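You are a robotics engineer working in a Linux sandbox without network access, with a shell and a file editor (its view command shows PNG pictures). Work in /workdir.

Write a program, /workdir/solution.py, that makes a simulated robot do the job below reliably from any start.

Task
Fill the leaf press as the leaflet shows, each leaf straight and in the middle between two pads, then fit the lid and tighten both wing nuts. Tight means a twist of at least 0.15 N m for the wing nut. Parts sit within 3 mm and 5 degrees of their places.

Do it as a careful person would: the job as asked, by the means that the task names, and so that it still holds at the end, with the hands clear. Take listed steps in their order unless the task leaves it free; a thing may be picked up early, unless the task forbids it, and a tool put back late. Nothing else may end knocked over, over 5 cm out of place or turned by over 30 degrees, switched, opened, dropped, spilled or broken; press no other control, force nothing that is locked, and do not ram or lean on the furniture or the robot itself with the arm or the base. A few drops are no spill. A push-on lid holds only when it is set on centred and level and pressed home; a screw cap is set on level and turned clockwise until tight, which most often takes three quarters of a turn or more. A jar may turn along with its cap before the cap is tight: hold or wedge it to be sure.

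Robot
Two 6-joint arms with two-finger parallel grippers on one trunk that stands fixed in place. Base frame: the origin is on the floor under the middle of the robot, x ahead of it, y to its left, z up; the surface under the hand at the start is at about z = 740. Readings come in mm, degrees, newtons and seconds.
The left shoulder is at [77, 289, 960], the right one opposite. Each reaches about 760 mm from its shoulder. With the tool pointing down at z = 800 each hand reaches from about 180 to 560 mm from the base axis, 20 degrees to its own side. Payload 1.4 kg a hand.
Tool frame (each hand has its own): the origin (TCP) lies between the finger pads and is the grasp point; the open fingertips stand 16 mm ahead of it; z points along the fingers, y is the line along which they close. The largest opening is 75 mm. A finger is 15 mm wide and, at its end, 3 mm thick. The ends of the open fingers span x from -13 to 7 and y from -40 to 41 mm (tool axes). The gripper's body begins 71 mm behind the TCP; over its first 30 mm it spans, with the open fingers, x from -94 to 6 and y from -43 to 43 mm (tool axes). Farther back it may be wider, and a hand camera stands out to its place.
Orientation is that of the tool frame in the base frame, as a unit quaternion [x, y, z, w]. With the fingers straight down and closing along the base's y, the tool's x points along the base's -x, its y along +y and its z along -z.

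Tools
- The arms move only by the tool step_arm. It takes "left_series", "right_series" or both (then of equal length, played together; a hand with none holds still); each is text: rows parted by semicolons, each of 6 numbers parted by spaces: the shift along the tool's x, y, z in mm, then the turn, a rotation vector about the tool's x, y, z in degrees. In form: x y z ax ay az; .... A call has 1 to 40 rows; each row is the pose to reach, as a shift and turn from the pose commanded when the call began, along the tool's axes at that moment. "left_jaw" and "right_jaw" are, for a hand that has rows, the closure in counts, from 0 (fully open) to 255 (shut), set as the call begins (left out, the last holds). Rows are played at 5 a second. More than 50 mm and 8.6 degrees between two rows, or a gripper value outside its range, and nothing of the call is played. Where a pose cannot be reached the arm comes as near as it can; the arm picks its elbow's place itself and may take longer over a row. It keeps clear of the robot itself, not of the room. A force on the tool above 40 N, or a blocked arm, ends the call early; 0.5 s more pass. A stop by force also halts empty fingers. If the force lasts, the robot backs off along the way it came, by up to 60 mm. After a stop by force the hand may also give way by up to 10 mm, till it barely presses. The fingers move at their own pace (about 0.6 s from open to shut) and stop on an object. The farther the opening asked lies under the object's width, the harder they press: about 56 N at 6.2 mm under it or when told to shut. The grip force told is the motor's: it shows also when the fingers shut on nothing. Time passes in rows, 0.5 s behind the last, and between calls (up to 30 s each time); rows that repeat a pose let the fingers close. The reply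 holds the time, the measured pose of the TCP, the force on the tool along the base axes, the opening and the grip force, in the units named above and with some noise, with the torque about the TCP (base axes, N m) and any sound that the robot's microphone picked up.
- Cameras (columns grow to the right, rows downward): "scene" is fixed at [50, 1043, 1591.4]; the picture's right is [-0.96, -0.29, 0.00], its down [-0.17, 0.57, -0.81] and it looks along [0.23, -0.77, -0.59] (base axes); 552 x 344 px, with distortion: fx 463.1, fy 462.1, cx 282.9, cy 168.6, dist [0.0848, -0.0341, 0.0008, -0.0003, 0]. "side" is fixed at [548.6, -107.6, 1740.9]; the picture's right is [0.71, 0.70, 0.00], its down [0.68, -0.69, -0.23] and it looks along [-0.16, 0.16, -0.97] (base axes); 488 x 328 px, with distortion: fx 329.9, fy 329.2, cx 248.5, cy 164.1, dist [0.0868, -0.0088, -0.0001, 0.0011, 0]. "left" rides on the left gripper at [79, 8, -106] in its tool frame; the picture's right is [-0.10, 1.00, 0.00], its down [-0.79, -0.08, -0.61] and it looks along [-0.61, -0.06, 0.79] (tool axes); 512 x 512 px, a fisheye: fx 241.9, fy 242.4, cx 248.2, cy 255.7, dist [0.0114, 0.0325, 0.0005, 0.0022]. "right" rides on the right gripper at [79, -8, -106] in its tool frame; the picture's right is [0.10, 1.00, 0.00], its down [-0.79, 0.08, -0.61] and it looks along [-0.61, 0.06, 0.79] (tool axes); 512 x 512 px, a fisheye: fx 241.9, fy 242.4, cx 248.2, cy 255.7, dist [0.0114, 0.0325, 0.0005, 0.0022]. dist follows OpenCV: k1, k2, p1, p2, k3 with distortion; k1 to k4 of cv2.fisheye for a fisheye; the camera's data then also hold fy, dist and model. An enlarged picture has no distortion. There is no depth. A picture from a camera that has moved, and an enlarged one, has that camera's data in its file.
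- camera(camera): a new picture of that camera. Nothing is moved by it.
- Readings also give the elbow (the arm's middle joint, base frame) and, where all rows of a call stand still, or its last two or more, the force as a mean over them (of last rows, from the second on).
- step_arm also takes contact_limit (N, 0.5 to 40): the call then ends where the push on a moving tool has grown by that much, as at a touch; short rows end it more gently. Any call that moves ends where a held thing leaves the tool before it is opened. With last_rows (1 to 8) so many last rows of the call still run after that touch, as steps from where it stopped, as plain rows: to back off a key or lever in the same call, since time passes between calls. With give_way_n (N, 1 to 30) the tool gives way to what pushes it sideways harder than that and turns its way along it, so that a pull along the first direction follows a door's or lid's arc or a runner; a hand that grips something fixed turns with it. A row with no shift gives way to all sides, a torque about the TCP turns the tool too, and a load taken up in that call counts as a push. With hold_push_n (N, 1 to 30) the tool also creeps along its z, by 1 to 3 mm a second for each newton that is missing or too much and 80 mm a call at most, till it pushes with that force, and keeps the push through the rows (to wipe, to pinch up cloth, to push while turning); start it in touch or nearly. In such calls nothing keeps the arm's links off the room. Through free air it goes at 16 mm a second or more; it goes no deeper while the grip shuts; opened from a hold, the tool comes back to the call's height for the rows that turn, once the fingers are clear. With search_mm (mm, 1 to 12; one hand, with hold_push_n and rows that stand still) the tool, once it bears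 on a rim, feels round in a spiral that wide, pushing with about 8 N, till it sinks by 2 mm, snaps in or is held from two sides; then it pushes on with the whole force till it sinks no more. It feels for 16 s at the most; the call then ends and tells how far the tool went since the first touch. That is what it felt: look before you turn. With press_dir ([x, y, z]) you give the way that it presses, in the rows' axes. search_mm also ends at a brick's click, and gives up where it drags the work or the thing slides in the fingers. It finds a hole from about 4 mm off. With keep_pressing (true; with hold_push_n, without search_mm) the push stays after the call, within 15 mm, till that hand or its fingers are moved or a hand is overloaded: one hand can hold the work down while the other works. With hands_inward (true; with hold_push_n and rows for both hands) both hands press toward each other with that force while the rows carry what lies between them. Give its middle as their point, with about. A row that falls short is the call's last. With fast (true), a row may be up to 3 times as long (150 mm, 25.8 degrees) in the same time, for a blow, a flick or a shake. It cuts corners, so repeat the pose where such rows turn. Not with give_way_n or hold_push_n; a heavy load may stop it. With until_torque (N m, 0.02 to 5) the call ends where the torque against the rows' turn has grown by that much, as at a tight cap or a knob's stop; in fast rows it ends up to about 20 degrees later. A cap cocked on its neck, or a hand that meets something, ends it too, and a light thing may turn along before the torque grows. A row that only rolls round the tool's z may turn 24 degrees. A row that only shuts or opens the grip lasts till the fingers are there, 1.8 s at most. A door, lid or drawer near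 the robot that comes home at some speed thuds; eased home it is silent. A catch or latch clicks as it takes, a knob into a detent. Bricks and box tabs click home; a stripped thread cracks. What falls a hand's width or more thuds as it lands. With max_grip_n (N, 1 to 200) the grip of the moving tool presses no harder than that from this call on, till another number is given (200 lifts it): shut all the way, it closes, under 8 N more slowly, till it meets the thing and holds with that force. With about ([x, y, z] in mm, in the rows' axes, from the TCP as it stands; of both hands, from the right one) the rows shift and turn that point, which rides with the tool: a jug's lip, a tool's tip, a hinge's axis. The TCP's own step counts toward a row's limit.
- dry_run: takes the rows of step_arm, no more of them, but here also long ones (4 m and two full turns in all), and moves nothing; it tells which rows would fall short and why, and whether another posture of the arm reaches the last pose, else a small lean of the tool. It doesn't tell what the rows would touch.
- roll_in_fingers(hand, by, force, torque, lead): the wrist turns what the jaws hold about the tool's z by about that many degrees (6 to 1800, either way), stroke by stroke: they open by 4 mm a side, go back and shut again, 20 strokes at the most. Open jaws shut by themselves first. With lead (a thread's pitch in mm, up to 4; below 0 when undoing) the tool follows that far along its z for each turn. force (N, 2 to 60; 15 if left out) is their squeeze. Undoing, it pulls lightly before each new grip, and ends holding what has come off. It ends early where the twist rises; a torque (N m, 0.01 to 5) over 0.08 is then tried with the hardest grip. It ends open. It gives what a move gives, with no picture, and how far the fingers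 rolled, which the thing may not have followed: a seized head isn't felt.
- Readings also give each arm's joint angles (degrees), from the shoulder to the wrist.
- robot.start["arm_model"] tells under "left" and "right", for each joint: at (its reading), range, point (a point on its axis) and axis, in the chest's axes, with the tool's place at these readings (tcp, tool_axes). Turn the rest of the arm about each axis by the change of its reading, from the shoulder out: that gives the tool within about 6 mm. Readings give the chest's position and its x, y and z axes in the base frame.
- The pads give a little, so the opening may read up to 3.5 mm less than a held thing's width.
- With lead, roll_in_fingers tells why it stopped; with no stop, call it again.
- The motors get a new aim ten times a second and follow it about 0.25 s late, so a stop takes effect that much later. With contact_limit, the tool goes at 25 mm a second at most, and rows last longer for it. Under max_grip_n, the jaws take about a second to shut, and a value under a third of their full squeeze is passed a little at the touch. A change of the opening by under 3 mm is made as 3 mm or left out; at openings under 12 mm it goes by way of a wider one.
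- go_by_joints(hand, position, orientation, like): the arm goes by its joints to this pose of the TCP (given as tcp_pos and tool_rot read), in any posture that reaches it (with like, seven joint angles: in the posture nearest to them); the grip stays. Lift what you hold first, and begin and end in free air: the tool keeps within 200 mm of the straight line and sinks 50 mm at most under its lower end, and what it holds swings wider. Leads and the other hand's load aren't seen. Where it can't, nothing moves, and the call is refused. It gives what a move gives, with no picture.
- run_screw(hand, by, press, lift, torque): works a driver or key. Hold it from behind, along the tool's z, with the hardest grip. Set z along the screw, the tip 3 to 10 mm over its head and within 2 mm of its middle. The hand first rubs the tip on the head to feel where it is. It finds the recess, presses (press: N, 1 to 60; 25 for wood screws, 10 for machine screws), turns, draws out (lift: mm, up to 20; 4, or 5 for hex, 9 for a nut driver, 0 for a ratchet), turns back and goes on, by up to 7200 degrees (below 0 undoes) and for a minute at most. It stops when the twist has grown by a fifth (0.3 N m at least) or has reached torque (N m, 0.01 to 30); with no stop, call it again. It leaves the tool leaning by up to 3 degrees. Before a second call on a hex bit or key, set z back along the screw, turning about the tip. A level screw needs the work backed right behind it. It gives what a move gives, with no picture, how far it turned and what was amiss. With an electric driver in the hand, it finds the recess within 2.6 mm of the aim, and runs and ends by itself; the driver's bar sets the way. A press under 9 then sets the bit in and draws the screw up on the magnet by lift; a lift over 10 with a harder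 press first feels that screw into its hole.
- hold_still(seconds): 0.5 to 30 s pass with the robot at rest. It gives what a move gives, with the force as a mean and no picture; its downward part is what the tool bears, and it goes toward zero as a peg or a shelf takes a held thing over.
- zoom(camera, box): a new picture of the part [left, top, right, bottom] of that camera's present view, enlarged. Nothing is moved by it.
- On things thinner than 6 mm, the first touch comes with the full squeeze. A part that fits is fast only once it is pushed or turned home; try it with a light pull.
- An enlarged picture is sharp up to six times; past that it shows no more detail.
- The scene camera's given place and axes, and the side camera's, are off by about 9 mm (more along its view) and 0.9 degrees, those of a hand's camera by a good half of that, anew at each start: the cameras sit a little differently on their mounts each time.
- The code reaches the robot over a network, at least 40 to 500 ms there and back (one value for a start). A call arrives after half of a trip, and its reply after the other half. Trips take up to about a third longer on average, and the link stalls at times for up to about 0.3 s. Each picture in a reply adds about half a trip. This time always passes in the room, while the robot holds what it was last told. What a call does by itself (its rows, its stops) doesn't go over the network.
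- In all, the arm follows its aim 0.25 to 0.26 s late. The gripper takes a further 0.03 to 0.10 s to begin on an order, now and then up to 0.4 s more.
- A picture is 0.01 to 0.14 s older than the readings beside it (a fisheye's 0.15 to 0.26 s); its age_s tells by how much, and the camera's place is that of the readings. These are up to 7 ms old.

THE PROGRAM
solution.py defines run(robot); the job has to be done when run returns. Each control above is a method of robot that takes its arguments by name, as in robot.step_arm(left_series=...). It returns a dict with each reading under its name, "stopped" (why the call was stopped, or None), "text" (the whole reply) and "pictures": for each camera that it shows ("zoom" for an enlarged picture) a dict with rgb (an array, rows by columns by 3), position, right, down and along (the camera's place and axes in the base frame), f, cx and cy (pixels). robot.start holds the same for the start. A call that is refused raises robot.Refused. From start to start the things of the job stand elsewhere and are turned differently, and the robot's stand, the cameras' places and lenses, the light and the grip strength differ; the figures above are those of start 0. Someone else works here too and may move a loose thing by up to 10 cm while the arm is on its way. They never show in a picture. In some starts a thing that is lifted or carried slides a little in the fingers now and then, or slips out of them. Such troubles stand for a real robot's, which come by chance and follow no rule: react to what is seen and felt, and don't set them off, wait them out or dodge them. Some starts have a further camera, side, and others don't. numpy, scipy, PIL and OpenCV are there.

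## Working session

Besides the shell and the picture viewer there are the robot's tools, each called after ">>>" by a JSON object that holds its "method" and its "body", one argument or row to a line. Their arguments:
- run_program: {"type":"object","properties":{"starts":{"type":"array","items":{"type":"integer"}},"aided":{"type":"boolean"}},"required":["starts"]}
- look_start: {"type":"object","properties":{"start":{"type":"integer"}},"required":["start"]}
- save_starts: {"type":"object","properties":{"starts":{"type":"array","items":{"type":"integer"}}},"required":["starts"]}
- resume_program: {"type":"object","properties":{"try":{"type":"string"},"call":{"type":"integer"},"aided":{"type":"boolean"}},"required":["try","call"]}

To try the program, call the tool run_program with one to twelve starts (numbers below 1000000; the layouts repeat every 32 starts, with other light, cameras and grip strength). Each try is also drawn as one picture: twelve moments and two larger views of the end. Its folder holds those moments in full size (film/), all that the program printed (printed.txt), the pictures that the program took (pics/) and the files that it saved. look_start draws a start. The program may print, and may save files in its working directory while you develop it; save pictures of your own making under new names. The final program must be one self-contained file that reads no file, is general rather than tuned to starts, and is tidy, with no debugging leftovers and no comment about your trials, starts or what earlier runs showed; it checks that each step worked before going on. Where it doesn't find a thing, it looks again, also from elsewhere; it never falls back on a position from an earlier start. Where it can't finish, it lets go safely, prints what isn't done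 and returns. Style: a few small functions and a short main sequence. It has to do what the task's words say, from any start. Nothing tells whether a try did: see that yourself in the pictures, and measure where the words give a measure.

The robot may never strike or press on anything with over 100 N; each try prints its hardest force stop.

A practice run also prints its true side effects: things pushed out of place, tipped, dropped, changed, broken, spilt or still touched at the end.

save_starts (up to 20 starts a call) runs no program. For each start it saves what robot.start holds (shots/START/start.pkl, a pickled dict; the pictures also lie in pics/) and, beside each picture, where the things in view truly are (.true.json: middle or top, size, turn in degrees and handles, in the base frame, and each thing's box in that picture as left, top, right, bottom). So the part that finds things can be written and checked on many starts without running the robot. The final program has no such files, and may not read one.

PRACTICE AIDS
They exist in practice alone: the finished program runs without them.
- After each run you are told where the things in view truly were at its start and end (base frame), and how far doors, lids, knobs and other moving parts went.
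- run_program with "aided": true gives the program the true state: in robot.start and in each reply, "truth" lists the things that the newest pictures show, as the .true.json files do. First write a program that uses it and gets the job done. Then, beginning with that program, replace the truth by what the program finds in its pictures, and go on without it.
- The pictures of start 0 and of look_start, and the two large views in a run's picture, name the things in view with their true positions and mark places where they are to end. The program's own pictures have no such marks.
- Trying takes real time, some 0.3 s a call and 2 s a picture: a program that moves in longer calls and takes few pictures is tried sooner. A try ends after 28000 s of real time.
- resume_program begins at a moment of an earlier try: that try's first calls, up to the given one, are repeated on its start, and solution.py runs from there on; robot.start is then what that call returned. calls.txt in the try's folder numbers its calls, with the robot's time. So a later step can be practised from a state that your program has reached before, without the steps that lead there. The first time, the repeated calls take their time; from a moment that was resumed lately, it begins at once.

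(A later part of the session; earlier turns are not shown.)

>>> {"method": "run_program", "body": {
  "starts": [8,13,18],
  "aided": true
}}

```text
start 8: the program crashed; ended at 6 s after 3 calls; force stops 0; side effects: none; picture: runs/015_start8/film.png
truly, at the start (base frame, mm): press base middle [447.0, 99.0, 769.0], turned -32.0 degrees; blotting pad middle [409.0, 308.0, 754.0], turned -91.0 degrees; red oak leaf middle [465.0, -181.0, 753.0], turned -79.0 degrees; blotting pad middle [494.0, 306.0, 754.0], turned -91.0 degrees; yellow beech leaf middle [548.0, -164.0, 753.0], turned -79.0 degrees; blotting pad middle [579.0, 305.0, 754.0], turned -91.0 degrees; green salal leaf middle [382.0, -198.0, 753.0], turned -79.0 degrees; blotting pad middle [664.0, 304.0, 754.0], turned -91.0 degrees; press lid middle [662.0, -93.0, 754.0], turned 119.0 degrees; wing nut middle [578.0, 48.0, 746.0], turned -67.0 degrees; wing nut middle [660.0, 39.0, 750.0], turned -124.0 degrees; leaf rest middle [507.0, -172.0, 746.0], turned -79.0 degrees; oak tray middle [475.0, 590.0, 751.0], turned -90.0 degrees; pad rest middle [536.0, 306.0, 746.0], turned -91.0 degrees
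truly, at the end (base frame, mm): press base middle [447.0, 99.0, 769.0], turned -32.0 degrees; blotting pad middle [409.0, 308.0, 754.0], turned -91.0 degrees; red oak leaf middle [465.0, -181.0, 753.0], turned -79.0 degrees; blotting pad middle [494.0, 306.0, 754.0], turned -91.0 degrees; yellow beech leaf middle [548.0, -164.0, 753.0], turned -79.0 degrees; blotting pad middle [579.0, 305.0, 754.0], turned -91.0 degrees; green salal leaf middle [382.0, -198.0, 753.0], turned -79.0 degrees; blotting pad middle [664.0, 304.0, 754.0], turned -91.0 degrees; press lid middle [662.0, -93.0, 754.0], turned 119.0 degrees; wing nut middle [578.0, 48.0, 746.0], turned -67.0 degrees; wing nut middle [660.0, 39.0, 750.0], turned -124.0 degrees; pad rest middle [536.0, 306.0, 746.0], turned -91.0 degrees; leaf rest middle [507.0, -172.0, 746.0], turned -79.0 degrees; blue t-shirt middle [598.0, -569.0, 742.0], its own corners (two of the hem, then the upper outer ends) [[346.0, -436.0, 742.0], [392.0, -766.0, 742.0], [747.0, -803.0, 743.0], [677.0, -303.0, 743.0]], the middle of its top edge [799.0, -541.0, 742.0], 100% lying open; leaf press leaflet middle [850.0, 98.0, 873.0], turned -91.0 degrees
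[6 p1] find_fingers left [ 2.76 -0.83 -0.53  0.06 -0.06 -0.04] 0.98
Traceback (most recent call last):
  File "solution.py", line 1102, in run
    for arm in cell.arms: cell.align_camera(arm)
                          ~~~~~~~~~~~~~~~~~^^^^^
  File "solution.py", line 1042, in align_camera
    self.use(arm).travel(hand_at(x, arm.sign * y, 900, -arm.sign * 15, 5), OPEN)
    ~~~~~~~~~~~~~~~~~~~~^^^^^^^^^^^^^^^^^^^^^^^^^^^^^^^^^^^^^^^^^^^^^^^^^^^^^^^^
  File "solution.py", line 748, in travel
    raise Trouble(f"the {self.side} hand cannot reach its aim")
<run_path>.Trouble: the left hand cannot reach its aim

start 13: the program crashed; ended at 8 s after 3 calls; force stops 0; side effects: none; picture: runs/015_start13/film.png
truly, at the start (base frame, mm): press base middle [389.0, 152.0, 769.0], turned -31.0 degrees; blotting pad middle [395.0, 377.0, 754.0], turned -85.0 degrees; red oak leaf middle [410.0, -18.0, 753.0], turned -90.0 degrees; blotting pad middle [480.0, 384.0, 754.0], turned -85.0 degrees; yellow beech leaf middle [495.0, -15.0, 764.0], turned -89.0 degrees; blotting pad middle [565.0, 390.0, 754.0], turned -85.0 degrees; green salal leaf middle [325.0, -19.0, 753.0], turned -90.0 degrees; blotting pad middle [649.0, 397.0, 754.0], turned -85.0 degrees; press lid middle [561.0, 20.0, 757.0], turned -3.0 degrees; wing nut middle [488.0, 260.0, 750.0], turned -59.0 degrees; wing nut middle [606.0, 249.0, 750.0], turned -94.0 degrees; leaf rest middle [452.0, -18.0, 746.0], turned -90.0 degrees; oak tray middle [425.0, 690.0, 751.0], turned -90.0 degrees; pad rest middle [522.0, 387.0, 746.0], turned -85.0 degrees
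truly, at the end (base frame, mm): press base middle [389.0, 152.0, 769.0], turned -31.0 degrees; blotting pad middle [395.0, 377.0, 754.0], turned -85.0 degrees; red oak leaf middle [410.0, -18.0, 753.0], turned -90.0 degrees; blotting pad middle [480.0, 384.0, 754.0], turned -85.0 degrees; yellow beech leaf middle [495.0, -15.0, 764.0], turned -89.0 degrees; blotting pad middle [565.0, 390.0, 754.0], turned -85.0 degrees; green salal leaf middle [325.0, -19.0, 753.0], turned -90.0 degrees; blotting pad middle [649.0, 397.0, 754.0], turned -85.0 degrees; press lid middle [561.0, 20.0, 757.0], turned -3.0 degrees; wing nut middle [488.0, 260.0, 750.0], turned -59.0 degrees; wing nut middle [606.0, 249.0, 750.0], turned -94.0 degrees; leaf rest middle [452.0, -18.0, 746.0], turned -90.0 degrees; blue t-shirt middle [548.0, -469.0, 742.0], its own corners (two of the hem, then the upper outer ends) [[296.0, -336.0, 742.0], [342.0, -666.0, 742.0], [697.0, -703.0, 743.0], [627.0, -203.0, 743.0]], the middle of its top edge [749.0, -441.0, 742.0], 100% lying open; pad rest middle [522.0, 387.0, 746.0], turned -85.0 degrees; leaf press leaflet middle [817.0, 164.0, 873.0], turned -89.0 degrees
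[7 p1] find_fingers left [ 0.56 -1.37  3.6   0.23  0.07 -0.07] 0.92
Traceback (most recent call last):
  File "solution.py", line 1102, in run
    for arm in cell.arms: cell.align_camera(arm)
                          ~~~~~~~~~~~~~~~~~^^^^^
  File "solution.py", line 1042, in align_camera
    self.use(arm).travel(hand_at(x, arm.sign * y, 900, -arm.sign * 15, 5), OPEN)
    ~~~~~~~~~~~~~~~~~~~~^^^^^^^^^^^^^^^^^^^^^^^^^^^^^^^^^^^^^^^^^^^^^^^^^^^^^^^^
  File "solution.py", line 748, in travel
    raise Trouble(f"the {self.side} hand cannot reach its aim")
<run_path>.Trouble: the left hand cannot reach its aim

start 18: the program crashed; ended at 5 s after 3 calls; force stops 0; side effects: none; picture: runs/015_start18/film.png
truly, at the start (base frame, mm): press base middle [402.0, 14.0, 769.0], turned -179.0 degrees; blotting pad middle [300.0, 212.0, 754.0], turned -72.0 degrees; red oak leaf middle [361.0, -102.0, 753.0], turned -97.0 degrees; blotting pad middle [381.0, 239.0, 754.0], turned -72.0 degrees; yellow beech leaf middle [445.0, -113.0, 753.0], turned -97.0 degrees; blotting pad middle [462.0, 266.0, 754.0], turned -72.0 degrees; green salal leaf middle [277.0, -92.0, 753.0], turned -97.0 degrees; blotting pad middle [542.0, 293.0, 754.0], turned -72.0 degrees; press lid middle [530.0, -123.0, 758.0], turned -97.0 degrees; wing nut middle [578.0, 116.0, 750.0], turned -95.0 degrees; wing nut middle [519.0, 111.0, 750.0], turned -87.0 degrees; pad rest middle [421.0, 252.0, 746.0], turned -72.0 degrees; leaf rest middle [403.0, -107.0, 746.0], turned -97.0 degrees; leaf press leaflet middle [713.0, -19.0, 873.0], turned -88.0 degrees
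truly, at the end (base frame, mm): press base middle [402.0, 14.0, 769.0], turned -179.0 degrees; blotting pad middle [300.0, 212.0, 754.0], turned -72.0 degrees; red oak leaf middle [361.0, -102.0, 753.0], turned -97.0 degrees; blotting pad middle [381.0, 239.0, 754.0], turned -72.0 degrees; yellow beech leaf middle [445.0, -113.0, 753.0], turned -97.0 degrees; blotting pad middle [462.0, 266.0, 754.0], turned -72.0 degrees; green salal leaf middle [277.0, -92.0, 753.0], turned -97.0 degrees; blotting pad middle [542.0, 293.0, 754.0], turned -72.0 degrees; press lid middle [530.0, -123.0, 758.0], turned -97.0 degrees; wing nut middle [578.0, 116.0, 750.0], turned -95.0 degrees; wing nut middle [519.0, 111.0, 750.0], turned -87.0 degrees; pad rest middle [421.0, 252.0, 746.0], turned -72.0 degrees; leaf rest middle [403.0, -107.0, 746.0], turned -97.0 degrees; blue t-shirt middle [499.0, -569.0, 742.0], its own corners (two of the hem, then the upper outer ends) [[246.0, -436.0, 742.0], [292.0, -766.0, 742.0], [647.0, -803.0, 743.0], [577.0, -303.0, 743.0]], the middle of its top edge [699.0, -541.0, 742.0], 100% lying open; leaf press leaflet middle [713.0, -19.0, 873.0], turned -88.0 degrees
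[5 p1] find_fingers left [-0.77 -1.85  5.03 -0.   -0.1  -0.15] 0.94
Traceback (most recent call last):
  File "solution.py", line 1102, in run
    for arm in cell.arms: cell.align_camera(arm)
                          ~~~~~~~~~~~~~~~~~^^^^^
  File "solution.py", line 1042, in align_camera
    self.use(arm).travel(hand_at(x, arm.sign * y, 900, -arm.sign * 15, 5), OPEN)
    ~~~~~~~~~~~~~~~~~~~~^^^^^^^^^^^^^^^^^^^^^^^^^^^^^^^^^^^^^^^^^^^^^^^^^^^^^^^^
  File "solution.py", line 748, in travel
    raise Trouble(f"the {self.side} hand cannot reach its aim")
<run_path>.Trouble: the left hand cannot reach its aim
```

```bash
cd /workdir && ls -la . src dev && wc -l src/*.py
```

```text
.:
total 92
drwxr-xr-x  9 agent agent  4096 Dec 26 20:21 .
drwxr-xr-x 22 root  root   4096 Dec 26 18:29 ..
drwxr-xr-x  2 agent agent  4096 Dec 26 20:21 dev
drwxr-xr-x  2 agent agent  4096 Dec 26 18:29 pics
drwxr-xr-x 23 agent agent  4096 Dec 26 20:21 runs
drwxr-xr-x 34 agent agent  4096 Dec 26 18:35 shots
-rw-r--r--  1 agent agent 52344 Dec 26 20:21 solution.py
drwxr-xr-x  2 agent agent  4096 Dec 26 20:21 src
drwxr-xr-x  3 agent agent  4096 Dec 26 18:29 start0
drwxr-xr-x  2 agent agent  4096 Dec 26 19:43 view

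dev:
total 5552
drwxr-xr-x 2 agent agent    4096 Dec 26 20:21 .
drwxr-xr-x 9 agent agent    4096 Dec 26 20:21 ..
-rw-r--r-- 1 agent agent    1240 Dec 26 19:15 aid.py
-rw-r--r-- 1 agent agent    3300 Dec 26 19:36 aid2.py
-rw-r--r-- 1 agent agent    1654 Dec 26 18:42 base.py
-rw-r--r-- 1 agent agent    2307 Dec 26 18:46 cal1.py
-rw-r--r-- 1 agent agent    2415 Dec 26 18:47 cal2.py
-rw-r--r-- 1 agent agent    1370 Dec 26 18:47 cal3.py
-rw-r--r-- 1 agent agent     853 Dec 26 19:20 cal4.py
-rw-r--r-- 1 agent agent    1810 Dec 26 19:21 cal5.py
-rw-r--r-- 1 agent agent    1089 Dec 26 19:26 cal6.py
-rw-r--r-- 1 agent agent     718 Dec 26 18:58 col1.py
-rw-r--r-- 1 agent agent     787 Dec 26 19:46 crop.py
-rw-r--r-- 1 agent agent    2315 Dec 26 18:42 exp1.py
-rw-r--r-- 1 agent agent    1938 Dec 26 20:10 exp10.py
-rw-r--r-- 1 agent agent     881 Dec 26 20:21 exp11.py
-rw-r--r-- 1 agent agent    3401 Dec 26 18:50 exp2.py
-rw-r--r-- 1 agent agent    1259 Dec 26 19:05 exp3.py
-rw-r--r-- 1 agent agent     933 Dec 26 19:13 exp4.py
-rw-r--r-- 1 agent agent    1248 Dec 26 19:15 exp5.py
-rw-r--r-- 1 agent agent    2373 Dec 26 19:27 exp6.py
-rw-r--r-- 1 agent agent    2983 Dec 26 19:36 exp7.py
-rw-r--r-- 1 agent agent     822 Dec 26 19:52 exp8.py
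-rw-r--r-- 1 agent agent     897 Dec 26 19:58 exp9.py
-rw-r--r-- 1 agent agent     941 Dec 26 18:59 fit0.py
-rw-r--r-- 1 agent agent    1148 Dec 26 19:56 fr1.py
-rw-r--r-- 1 agent agent    1194 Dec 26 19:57 fr2.py
-rw-r--r-- 1 agent agent    1492 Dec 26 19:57 fr3.py
-rw-r--r-- 1 agent agent    1721 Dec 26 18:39 kin.py
-rw-r--r-- 1 agent agent    2987 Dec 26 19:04 leaf1.py
-rw-r--r-- 1 agent agent   25882 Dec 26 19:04 leaf_0.pkl
-rw-r--r-- 1 agent agent   26026 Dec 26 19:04 leaf_1.pkl
-rw-r--r-- 1 agent agent   23930 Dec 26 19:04 leaf_2.pkl
-rw-r--r-- 1 agent agent   25386 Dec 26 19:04 leaf_3.pkl
-rw-r--r-- 1 agent agent   25898 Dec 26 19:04 leaf_4.pkl
-rw-r--r-- 1 agent agent   25914 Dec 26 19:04 leaf_5.pkl
-rw-r--r-- 1 agent agent     778 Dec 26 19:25 leaflet.py
-rw-r--r-- 1 agent agent     520 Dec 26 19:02 lib.py
-rwxr-xr-x 1 agent agent     120 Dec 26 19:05 mk.sh
-rw-r--r-- 1 agent agent     974 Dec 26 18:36 mont.py
-rw-r--r-- 1 agent agent    2343 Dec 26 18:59 nut1.py
-rw-r--r-- 1 agent agent 2657189 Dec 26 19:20 obs_008_start0.pkl
-rw-r--r-- 1 agent agent 2660016 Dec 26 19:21 obs_008_start1.pkl
-rw-r--r-- 1 agent agent     668 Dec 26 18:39 reach.py
-rw-r--r-- 1 agent agent    1534 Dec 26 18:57 shapes1.py
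-rw-r--r-- 1 agent agent    2298 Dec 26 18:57 shapes2.py
-rw-r--r-- 1 agent agent     669 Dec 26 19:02 show.py
-rw-r--r-- 1 agent agent     666 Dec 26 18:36 summ.py
-rw-r--r-- 1 agent agent     714 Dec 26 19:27 t_base.py
-rw-r--r-- 1 agent agent     772 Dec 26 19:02 t_fing.py
-rw-r--r-- 1 agent agent     578 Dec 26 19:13 t_fing2.py
-rw-r--r-- 1 agent agent     618 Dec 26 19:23 t_fing3.py
-rw-r--r-- 1 agent agent    1440 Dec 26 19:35 t_ink.py
-rw-r--r-- 1 agent agent     798 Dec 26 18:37 tile.py
-rw-r--r-- 1 agent agent    1633 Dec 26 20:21 trace.py
-rw-r--r-- 1 agent agent    1894 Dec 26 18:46 vis.py

src:
total 64
drwxr-xr-x 2 agent agent  4096 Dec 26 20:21 .
drwxr-xr-x 9 agent agent  4096 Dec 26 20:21 ..
-rw-r--r-- 1 agent agent  2279 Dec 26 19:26 a_geometry.py
-rw-r--r-- 1 agent agent  5998 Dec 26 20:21 b_shapes.py
-rw-r--r-- 1 agent agent 15576 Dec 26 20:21 c_vision.py
-rw-r--r-- 1 agent agent 18539 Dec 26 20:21 d_arm.py
-rw-r--r-- 1 agent agent  7438 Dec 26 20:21 e_cell.py
   94 src/a_geometry.py
  131 src/b_shapes.py
  308 src/c_vision.py
  370 src/d_arm.py
  163 src/e_cell.py
 1066 total
```

```bash
cd /workdir && cat src/a_geometry.py src/b_shapes.py src/c_vision.py
```

```text
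"""Fills a leaf press with pads and leaves, fits the lid and tightens both wing nuts.

Lengths are in mm and angles in degrees unless a name says otherwise. Poses are 4 x 4 matrices.
The arms' readings are only roughly true, so every grasp and every placing is measured with the
hand's camera, by fitting the known outline of the part to an enlarged picture.
"""
import cv2
import numpy as np
from numpy.linalg import inv, norm
from scipy.spatial.transform import Rotation

TABLE = 740.0
UP = np.array([0.0, 0.0, 1.0])


class Trouble(Exception):
    """A step did not work out."""


# ---------------------------------------------------------------- geometry

def shift(x=0.0, y=0.0, z=0.0):
    T = np.eye(4)
    T[:3, 3] = x, y, z
    return T


def turn(x=0.0, y=0.0, z=0.0):
    """A turn given as a rotation vector."""
    T = np.eye(4)
    T[:3, :3] = cv2.Rodrigues(np.radians([x, y, z]))[0]
    return T


def from_six(v):
    return shift(*v[:3]) @ turn(*v[3:])


def to_six(T):
    return np.r_[T[:3, 3], np.degrees(cv2.Rodrigues(T[:3, :3])[0][:, 0])]


def frame(origin, axes):
    T = shift(*origin)
    T[:3, :3] = Rotation.from_matrix(np.array(axes).T).as_matrix()
    return T


def carry(T, points):
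    return np.asarray(points, float) @ T[:3, :3].T + T[:3, 3]


def level(x, y, z, yaw):
    return shift(x, y, z) @ turn(z=yaw)


def yaw_of(T):
    return np.degrees(np.arctan2(T[1, 0], T[0, 0]))


def tilt_of(T):
    return np.degrees(np.arccos(np.clip(T[2, 2], -1, 1)))


def wrap(angle, period=360):
    return (angle + period / 2) % period - period / 2


def apart(A, B):
    """Level distance between two poses."""
    return norm(A[:2, 3] - B[:2, 3])


def between(A, B, share):
    v = to_six(inv(A) @ B)
    return A @ from_six(v * share)


def box(x, y, low, high):
    return np.array([[i * x, j * y, z] for i in (-1, 1) for j in (-1, 1) for z in (low, high)], float)


def circle(x, radius, z, count=20):
    a = np.linspace(0, 2 * np.pi, count, endpoint=False)
    return np.c_[x + radius * np.cos(a), radius * np.sin(a), np.full(count, z)]


def cylinder(x, radius, low, high):
    return np.r_[circle(x, radius, low), circle(x, radius, high)]


def rectangle(x, y, z):
    return np.array([[x, y, z], [-x, y, z], [-x, -y, z], [x, -y, z]], float)

# ---------------------------------------------------------------- what the parts look like

HALF_LENGTH, HALF_WIDTH = 80.0, 28.0
BOLT_X, BOLT_RADIUS, BOLT_TOP, HOLE_RADIUS = 66.0, 3.0, 56.0, 4.0
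BOARD, PAD, LEAF, REST, FEET = 12.0, 4.5, 1.5, 12.0, 2.0
HUB_RADIUS, HUB_HEIGHT, WING_HALF = 7.5, 8.5, 1.4
WING = [(5.9, 2.2), (17.4, 7.8), (18.3, 9.2), (19.5, 17.2), (17.5, 20.1), (11.3, 20.1), (5.2, 8.1)]
NUT_ON_SIDE = 116.0
TIP = 16.0
BLADES = {
    "red": [0.9, 3.0, 4.3, 5.8, 8.2, 11.2, 13.2, 13.1, 12.2, 12.9, 15.9, 19.0,
            19.3, 16.8, 14.3, 14.4, 16.2, 17.0, 14.8, 11.0, 8.1, 6.7, 4.9, 0.8],
    "yellow": [1.3, 5.3, 8.2, 10.7, 12.8, 14.7, 16.1, 17.4, 18.4, 19.0, 19.5, 19.6,
               19.5, 19.2, 18.5, 17.6, 16.5, 15.1, 13.5, 11.7, 9.6, 7.3, 4.6, 0.7],
    "green": [1.3, 7.8, 11.1, 13.7, 15.6, 17.0, 18.1, 18.8, 19.2, 19.4, 19.3, 18.9,
              18.4, 17.7, 16.8, 15.8, 14.5, 13.1, 11.6, 9.9, 8.1, 6.1, 3.9, 0.6],
}
"""Half widths of each leaf from stem to tip, at the stations below."""
STATIONS = np.linspace(-42, 50, 24)

INKS = {
    "wood": lambda r, g, b: r - 0.8 * g,
    "pad": lambda r, g, b: 0.6 * b,
    "red": lambda r, g, b: 0.6 * (r - g),
    "yellow": lambda r, g, b: 0.6 * (g - b),
    "green": lambda r, g, b: 0.6 * (g - b),
    "brass": lambda r, g, b: 120 * np.clip((r - b) / (np.maximum(r, g) + 20), 0.05, 0.62),
    "finger": lambda r, g, b: g,
}
"""For each material, a mix of the colour channels that drops where its outline is left."""


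def colour_mask(material, rgb):
    """Which pixels have the material's colour."""
    r, g, b = np.moveaxis(rgb, -1, 0)
    value = np.maximum(rgb.max(-1), 1)
    red, yellow = (r - g) / value, (g - b) / value
    if material == "table":
        return (red < -0.035) & (yellow > 0.03) & (yellow < 0.33)
    if material == "wood":
        return (red > 0.005) & (red < 0.33) & (yellow > 0.075) & (yellow < 0.4) & (value > 105)
    if material == "pad":
        return (abs(red) < 0.07) & (yellow < 0.1) & (red + yellow < 0.13) & (yellow > -0.12) & (value > 135)
    if material == "red":
        return (red > 0.36) & (yellow < 0.36 * red) & (value > 90)
    if material == "yellow":
        return (red > 0.0) & (red < 0.33) & (yellow > 0.36) & (value > 120)
    if material == "green":
        return (red < -0.1) & (yellow > 0.34) & (value > 70)
    return (red > -0.08) & (red < 0.45) & (red + yellow > 0.36) & (yellow > 0.24) & (value > 20)


class Shape:
    """A part's outline in its own frame, whose origin is in the middle of its underside.

    solids are convex pieces that merge into one silhouette, loops are flat outlines, holes are
    rims with the material outside, and posts are bare steel that stands in front of the rest.
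    """

    def __init__(self, material, solids=(), loops=(), holes=(), posts=()):
        self.material, self.solids, self.loops, self.holes, self.posts = material, solids, loops, holes, posts
        self.points = np.vstack([*solids, *loops, *posts])


def press_shape(height):
    """The press with a stack of this height on its feet."""
    bolts = [cylinder(x, BOLT_RADIUS, height, BOLT_TOP) for x in (-BOLT_X, BOLT_X)]
    return Shape("wood", solids=[box(HALF_LENGTH, HALF_WIDTH, 0, height)], posts=bolts)


def rims(z):
    return [circle(x, HOLE_RADIUS, z) for x in (-BOLT_X, BOLT_X)]


def leaf_shape(colour):
    edge = np.c_[np.r_[-50, STATIONS], np.r_[0.7, BLADES[colour]], np.full(len(STATIONS) + 1, LEAF)]
    return Shape(colour, loops=[np.r_[edge, edge[::-1] * [1, -1, 1]]])


def nut_shape(T=np.eye(4)):
    wing = np.array([[x, y, z] for x, z in WING for y in (-WING_HALF, WING_HALF)])
    pieces = cylinder(0, HUB_RADIUS, 0, HUB_HEIGHT), wing, wing * [-1, 1, 1]
    return Shape("brass", solids=[carry(T, piece) for piece in pieces])


def finger_outline(width, sign):
    """The end of one finger as the hand's camera sees it, in the tool frame."""
    edge = [(-17, 0, 0.5), (-5.5, 0, 15.8), (5, 0, 15.8), (6, 1.6, 16), (6, 3, 14.2), (6, 5, 2.5), (6, 7.3, -10)]
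    return (np.array(edge) + [0, width / 2, 0]) * [1, sign, 1]


def finger_solid(width, sign):
    corners = [(-5.5, 0, 16), (6, 0, 16), (6, 3, 15), (-5.5, 3, 16),
               (6, 0, -71), (6, 34, -71), (-94, 0, -71), (-94, 12, -71)]
    return (np.array(corners) + [0, width / 2, 0]) * [1, sign, 1]


def fingertips(width):
    return box(5.75, width / 2 + 1.5, TIP, TIP)


def lowest(T, points):
    return carry(T, points)[:, 2].min()


PALM = box(50, 50, -160, -71) + [-44, 0, 0]
HULL = np.array([(x, y, z) for y in (-45, -15, 15, 45) for x, z in
                 [(-60, -28), (-91, -46), (-94, -100), (-94, -150), (-94, -210), (-45, -71), (6, -71), (6, -150)]]
                + [(x, y, z) for y in (-18, 18) for x, z in [(45, -95), (89, -96), (104, -116)]], float)
"""Points on the gripper's body, wrist and camera, in the tool frame."""


class Kind:
    """One sort of flat part: how it looks, how it is held, and on which side to look for it first."""

    def __init__(self, name, shape, thickness, width, squeeze, depth, side):
        self.name, self.shape, self.thickness, self.side = name, shape, thickness, side
        self.width, self.squeeze, self.depth = width, squeeze, depth
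        self.is_leaf = shape.material in BLADES
        self.corners = shape.loops[0] if self.is_leaf else rectangle(HALF_LENGTH, HALF_WIDTH, 0)


BASE = Kind("press base", press_shape(BOARD), BOARD, 56, squeeze=30, depth=-1, side=0)
LID = Kind("lid", Shape("wood", solids=[box(HALF_LENGTH, HALF_WIDTH, 0, BOARD)], holes=rims(BOARD)),
           BOARD, 56, squeeze=30, depth=-1, side=-1)
BLOTTER = Kind("pad", Shape("pad", loops=[rectangle(HALF_LENGTH, HALF_WIDTH, PAD)], holes=rims(PAD)),
               PAD, 56, squeeze=15, depth=3.5, side=1)
RED, YELLOW, GREEN = (Kind(colour + " leaf", leaf_shape(colour), LEAF, 40, squeeze=6, depth=3, side=-1)
                      for colour in BLADES)
LAYERS = [BLOTTER, RED, BLOTTER, YELLOW, BLOTTER, GREEN, BLOTTER, LID]
NUT = nut_shape()
# ---------------------------------------------------------------- pictures

class View:
    """A picture together with the best known pose of the camera that took it."""

    def __init__(self, picture, camera, blockers=()):
        self.lens, self.camera = picture, camera
        self.rgb = cv2.GaussianBlur(picture["rgb"].astype(np.float32), (0, 0), 0.7)
        self.size = np.array(self.rgb.shape[1::-1])
        self.blind = self.cover(blockers, grow=3)
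        if picture.get("model") == "fisheye":
            self.blind |= cv2.dilate((self.rgb.max(-1) < 8).astype(np.uint8), np.ones((5, 5)))

    def pixels(self, points):
        X = carry(inv(self.camera), points)
        lens = self.lens
        if lens.get("model") == "fisheye":
            radius = np.hypot(X[..., 0], X[..., 1]) + 1e-9
            angle = np.minimum(np.arctan2(radius, X[..., 2]), 1.5)
            scale = angle * np.polyval([*lens["dist"][::-1], 1], angle ** 2) / radius
        else:
            scale = 1 / np.maximum(X[..., 2], 5)
        return X[..., :2] * scale[..., None] * [lens["f"], lens.get("fy", lens["f"])] + [lens["cx"], lens["cy"]]

    def ground(self, uv, z):
        """The point at this height that a pixel of an enlarged picture shows."""
        ray = self.camera[:3, :3] @ np.r_[(uv - [self.lens["cx"], self.lens["cy"]]) / self.lens["f"], 1]
        return self.camera[:3, 3] + ray * (z - self.camera[2, 3]) / ray[2]

    def ring(self, points):
        """Those corners of a convex piece that make up its silhouette, in order."""
        X = carry(inv(self.camera), points)
        flat = X[:, :2] / np.maximum(X[:, 2:], 5)
        return cv2.convexHull(flat.astype(np.float32), returnPoints=False)[:, 0]

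    def cover(self, pieces, grow=0):
        """The pixels that these convex pieces cover."""
        mask = np.zeros(self.rgb.shape[:2], np.uint8)
        for piece in pieces:
            outline = self.pixels(along_ring(piece[self.ring(piece)], 4)[0])
            cv2.fillPoly(mask, [np.round(np.clip(outline, -9999, 9999)).astype(np.int32)], 1)
        return cv2.dilate(mask, np.ones((2 * grow + 1, 2 * grow + 1))) if grow else mask

    def within(self, uv, margin=2):
        return np.all((uv >= margin) & (uv <= self.size - 1 - margin), axis=-1)

    def sees(self, uv):
        return self.within(uv) & (sample(self.blind, uv, cv2.INTER_NEAREST) == 0)

    def mm_per_pixel(self, points):
        X = carry(inv(self.camera), points)
        return (norm(X, axis=-1) if self.lens.get("model") == "fisheye" else X[..., 2]) / self.lens["f"]


def sample(image, uv, mode=cv2.INTER_LINEAR):
    grid = np.atleast_3d(uv if uv.ndim == 3 else uv[None]).astype(np.float32)
    values = cv2.remap(image, grid, None, mode, borderMode=cv2.BORDER_REPLICATE)
    return values if uv.ndim == 3 else values[0]


def along_ring(corners, spacing, closed=True):
    """Evenly spaced points on a polygon, and its direction at each."""
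    corners = np.r_[corners, corners[:1]] if closed else corners
    steps = np.diff(corners, axis=0)
    lengths = norm(steps, axis=1) + 1e-9
    ends = np.cumsum(lengths)
    count = max(12, int(ends[-1] / spacing))
    at = (np.arange(count) + 0.5) * ends[-1] / count
    side = np.searchsorted(ends, at)
    direction = steps[side] / lengths[side, None]
    return corners[side + 1] - direction * (ends[side] - at)[:, None], direction


def outline(view, shape, T):
    """Points on the shape's visible outline: place on the part, pixel, outward normal and kind."""
    spacing = np.clip(norm(np.ptp(shape.points, axis=0)) / 70, 0.7, 2.5)
    posts = view.cover([carry(T, post) for post in shape.posts], grow=2)
    solids = view.cover([carry(T, solid) for solid in shape.solids])
    found = []
    for kind, pieces in (("solid", shape.solids), ("loop", shape.loops), ("hole", shape.holes), ("post", shape.posts)):
        for piece in pieces:
            corners = piece[view.ring(carry(T, piece))] if kind in ("solid", "post") else piece
            points, direction = along_ring(corners, spacing, closed=shape.material != "finger")
            uv = view.pixels(carry(T, points))
            tangent = view.pixels(carry(T, points + 0.1 * direction)) - uv
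            area = cv2.contourArea(uv.astype(np.float32), oriented=True) * (-1 if kind == "hole" else 1)
            normal = np.sign(area) * tangent[:, ::-1] * [1, -1] / (norm(tangent, axis=1)[:, None] + 1e-9)
            keep = view.sees(uv)
            if kind != "post":
                keep &= sample(posts, uv, cv2.INTER_NEAREST) == 0
            if kind == "solid":
                keep &= sample(solids, uv + 2.5 * normal, cv2.INTER_NEAREST) == 0
            found.append((points[keep], uv[keep], normal[keep], np.full(keep.sum(), kind)))
    return [np.concatenate(column) for column in zip(*found)]


def find_edges(view, ink, uv, normal, any_colour, reach):
    """How far along each normal the outline really lies, in pixels, and whether it shows at all."""
    steps = np.arange(-np.ceil(reach) - 1.5, np.ceil(reach) + 1.6, 0.5)
    grid = uv[:, None] + steps[None, :, None] * normal[:, None]
    profile = sample(ink, grid)
    drop = profile[:, :-4] - profile[:, 4:]
    if any_colour.any():
        tint = sample(view.rgb, grid[any_colour]) @ np.array([[1.5, -1.5, 0], [0, 1, -1], [0.12, 0.12, 0.12]]).T
        drop[any_colour] = norm(tint[:, :-4] - tint[:, 4:], axis=2)
    steps = steps[2:-2]
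    best = np.clip(np.argmax(drop * np.exp(-0.4 * (steps / reach) ** 2), axis=1), 1, len(steps) - 2)
    before, peak, after = (drop[np.arange(len(best)), best + i] for i in (-1, 0, 1))
    offset = steps[best] + np.clip(0.25 * (before - after) / np.minimum(before - 2 * peak + after, -1e-3), -0.5, 0.5)
    return offset, (peak > 6) & (peak >= np.maximum(before, after) - 1)


class Fit:
    """A part's fitted pose, the share of its visible outline that matched, and that share by kind."""

    def __init__(self, pose, matched=(), kinds=(), firmness=None, roughness=1.0):
        self.pose, self.matched, self.kinds = pose, np.asarray(matched, bool), np.asarray(kinds)
        self.firmness, self.roughness = firmness, roughness
        self.score = self.matched.sum() / max(len(self.matched), 40)

    def share(self, kind):
        chosen = self.matched[self.kinds == kind] if len(self.kinds) else self.matched
        return chosen.sum() / max(len(chosen), 8)


def fit(view, shape, guess, spread, reach=6.0):
    """Moves the shape from the guess until its outline lies on the edges in the picture.

    spread tells how far the guess may be off, along and about the part's own axes.
    """
    ink = INKS[shape.material](*np.moveaxis(view.rgb, -1, 0)).astype(np.float32)
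    unshaded = np.minimum(ink, 35) if shape.material == "wood" else ink
    v, spread = np.zeros(6), np.asarray(spread, float)
    for search in np.r_[np.geomspace(max(reach, 1.0), 1.0, 6), 0.7, 0.7]:
        points, uv, normal, kinds = outline(view, shape, guess @ from_six(v))
        if len(points) < 15:
            return Fit(guess)
        scale = view.mm_per_pixel(carry(guess @ from_six(v), points))
        pixel = np.median(scale)
        any_colour = (kinds == "post") | (shape.material == "finger")
        offset, shows = find_edges(view, unshaded if search > 1.5 else ink, uv, normal, any_colour, max(search / pixel, 2))
        usable = shows & ((search < 3) | ~np.isin(kinds, ("post", "hole")))
        target = uv + offset[:, None] * normal

        def misfit(v):
            return ((view.pixels(carry(guess @ from_six(v), points)) - target) * normal).sum(1) * scale

        noise = max(search / 5, 0.4 * pixel)
        for _ in range(4):
            error = misfit(v)
            slope = np.array([misfit(v + 0.01 * unit) - error for unit in np.eye(6)]).T / 0.01
            weight = usable / (1 + (error / noise) ** 2) / (1.5 * noise) ** 2
            firmness = slope.T @ (slope * weight[:, None])
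            v -= np.linalg.solve(firmness + np.diag(spread ** -2), slope.T @ (weight * error) + v / spread ** 2)
    error = np.where(shows, abs(misfit(v)), 9)
    return Fit(guess @ from_six(v), error < max(0.6, 1.1 * pixel), kinds, firmness, np.minimum(error, 1).mean())


def best_fit(view, shape, guesses, spread, reach=6.0, enough=0.93):
    """The best of the fits from several guesses; a good one ends the search."""
    best = Fit(guesses[0])
    for guess in guesses:
        best = max(best, fit(view, shape, guess, spread, reach), key=lambda found: found.score)
        if best.score >= enough:
            break
    return best


def nearby(T, distance, angle, roll=0.0):
    """T and some poses round it."""
    places = [(0, 0), (1, 0), (-1, 0), (0, 1), (0, -1), (1, 1), (-1, -1), (1, -1), (-1, 1)]
    poses = [T] + [T @ level(x * distance, y * distance, 0, yaw) for x, y in places for yaw in (-angle, angle)]
    return poses + ([T @ shift(z=z) @ turn(x=x) for z in (0, -8) for x in (-roll, roll)] if roll else [])


# ---------------------------------------------------------------- the table from above

CELL = 2.0
AREA = np.stack(np.meshgrid(np.arange(110, 820, CELL), np.arange(-480, 620, CELL), indexing="ij"), axis=-1)


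def from_above(view, height):
    """The picture as a map of the plane at this height over the table, and where that map is valid."""
    points = np.dstack([AREA, np.full(AREA.shape[:2], TABLE + height)])
    uv = view.pixels(points)
    sight = points - view.camera[:3, 3]
    steep = -sight[..., 2] > 0.33 * norm(sight, axis=-1)
    return sample(view.rgb, uv), view.sees(uv) & steep


def stencil(corners, yaw, radius, grow=0):
    """A flat outline, turned by yaw, as a mask on the map's cells."""
    mask = np.zeros((2 * radius + 1, 2 * radius + 1), np.uint8)
    cells = carry(turn(z=yaw), corners)[:, 1::-1] / CELL + radius
    cv2.fillPoly(mask, [np.round(cells * 16).astype(np.int32)], 1, shift=4)
    return (cv2.dilate(mask, disc(grow / CELL)) if grow else mask).astype(np.float32)


def disc(radius):
    size = 2 * int(round(radius)) + 1
    return cv2.getStructuringElement(cv2.MORPH_ELLIPSE, (size, size))


def spot_flat(view, kind, height):
    """Rough poses of the flat parts of a kind that lie about this high over the table, best first."""
    rgb, valid = from_above(view, height + kind.thickness)
    own, table = colour_mask(kind.shape.material, rgb), colour_mask("table", rgb)
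    inside = np.where(own, 1, np.where(table, -1, -0.3)).astype(np.float32) * valid
    outside = np.where(own, -1, np.where(table, 1, -0.1)).astype(np.float32) * valid
    radius = int((norm(kind.corners[:, :2], axis=1).max() + 20) / CELL)
    best, best_yaw = np.full(own.shape, -1, np.float32), np.zeros(own.shape)
    for yaw in np.arange(0, 180, 6):
        body = stencil(kind.corners, yaw, radius)
        rim = stencil(kind.corners, yaw, radius, 16) - stencil(kind.corners, yaw, radius, 6)
        filled = cv2.filter2D(inside, -1, body / body.sum(), borderType=cv2.BORDER_CONSTANT)
        clear = cv2.filter2D(outside, -1, rim / rim.sum(), borderType=cv2.BORDER_CONSTANT)
        score = np.where((filled > 0.3) & (clear > (-0.2 if kind.is_leaf else 0.15)), 0.65 * filled + 0.35 * clear, -1)
        best_yaw[score > best] = yaw
        best = np.maximum(best, score)
    poses = []
    while len(poses) < 5 and best.max() > 0.35:
        cell = np.unravel_index(np.argmax(best), best.shape)
        poses.append(level(*AREA[cell], TABLE + height, best_yaw[cell]))
        best[covered(poses[-1], *abs(kind.corners[:, :2]).max(0) + 22)] = -1
    return poses


def spot_nuts(view):
    """Rough places of nuts that lie on the table."""
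    rgb, valid = from_above(view, 7)
    table = colour_mask("table", rgb) | ~valid
    brass = cv2.morphologyEx((colour_mask("brass", rgb) & valid).astype(np.uint8), cv2.MORPH_CLOSE, disc(2))
    count, labels, stats, _ = cv2.connectedComponentsWithStats(brass)
    places = []
    for label in range(1, count):
        if 60 < stats[label, cv2.CC_STAT_AREA] * CELL ** 2 < 900:
            middle = AREA[labels == label].mean(0)
            distance = norm(AREA - middle, axis=-1)
            if distance[labels == label].max() < 30 and table[(distance > 24) & (distance < 36)].mean() > 0.35:
                places.append(np.r_[middle, TABLE])
    return places


def fit_nut(view, place):
    """The nut that stands or lies near this place, which is on the surface that bears it."""
    uv = view.pixels(place + 8 * UP)
    brass = colour_mask("brass", view.rgb) & ~colour_mask("wood", view.rgb) & (view.blind == 0)
    rows, columns = np.nonzero(cv2.morphologyEx(brass.astype(np.uint8), cv2.MORPH_OPEN, disc(2)))
    for radius in (42, 26, 26):
        near = np.hypot(columns - uv[0], rows - uv[1]) * view.mm_per_pixel(place) < radius
        if near.sum() < 30:
            return Fit(shift(*place))
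        uv = np.array([columns[near].mean(), rows[near].mean()])
    best = Fit(shift(*place))
    for tilt, period in ((0, 180), (NUT_ON_SIDE, 360)):
        middle = carry(turn(x=tilt), [0, 0, 9])
        resting = shift(-middle[0], -middle[1], -lowest(turn(x=tilt), NUT.points)) @ turn(x=tilt)
        x, y, _ = view.ground(uv, place[2] + middle[2] + resting[2, 3])
        guesses = [level(x, y, place[2], yaw) for yaw in range(0, period, 20)]
        found = best_fit(view, nut_shape(resting), guesses, [6, 6, 3, 1, 1, 20], reach=4, enough=0.97)
        found.pose = found.pose @ resting
        best = max(best, found, key=lambda found: found.score)
    return best


def cells_of(points):
    index = np.round((np.asarray(points)[..., :2] - AREA[0, 0]) / CELL).astype(int)
    return tuple(np.moveaxis(np.clip(index, 0, np.array(AREA.shape[:2]) - 1), -1, 0))


def covered(T, half_length, half_width):
    """The map's cells under a level rectangle."""
    return (abs((AREA - T[:2, 3]) @ T[:2, :2]) < [half_length, half_width]).all(-1)


class Chart:
    """A map that tells where the table is bare, apart from the press."""

    def __init__(self):
        self.bare = np.zeros(AREA.shape[:2], bool)
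        self.steepness = np.zeros(AREA.shape[:2])

    def update(self, view, press):
        rgb, valid = from_above(view, 10)
        points = np.dstack([AREA, np.full(valid.shape, TABLE + 10)])
        sight = view.camera[:3, 3] - points
        steepness = sight[..., 2] / norm(sight, axis=-1)
        behind_press = sample(view.cover([carry(press, box(HALF_LENGTH + 5, HALF_WIDTH + 5, 0, BOLT_TOP))], grow=2),
                              view.pixels(points), cv2.INTER_NEAREST) > 0
        steepness[behind_press] = 0.1
        fresh = valid & (steepness > np.minimum(self.steepness, 0.9))
        self.bare[fresh] = (colour_mask("table", rgb) | behind_press)[fresh]
        self.steepness[fresh] = steepness[fresh]

    def taken(self):
        return cv2.morphologyEx((~self.bare).astype(np.uint8), cv2.MORPH_OPEN, np.ones((2, 2)))

    def room(self):
        """How far it is from each cell to the nearest thing or to the table's edge."""
        return cv2.distanceTransform(1 - self.taken(), cv2.DIST_L2, 5) * CELL

    def heights(self, press):
        """How high the hand's body has to stay over each cell. What is large and at the back may rise steeply."""
        large = cv2.morphologyEx(self.taken(), cv2.MORPH_OPEN, disc(20))
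        run = np.cumprod(large[::-1], axis=0)[::-1]
        depth = np.cumsum(run, axis=0) * CELL * (run.sum(0) * CELL < 300)
        heights = np.where(covered(press, HALF_LENGTH, HALF_WIDTH), 60, 20 * self.taken() + 1.6 * depth)
        return TABLE + 3 + cv2.dilate(heights.astype(np.float32), disc(8))
```

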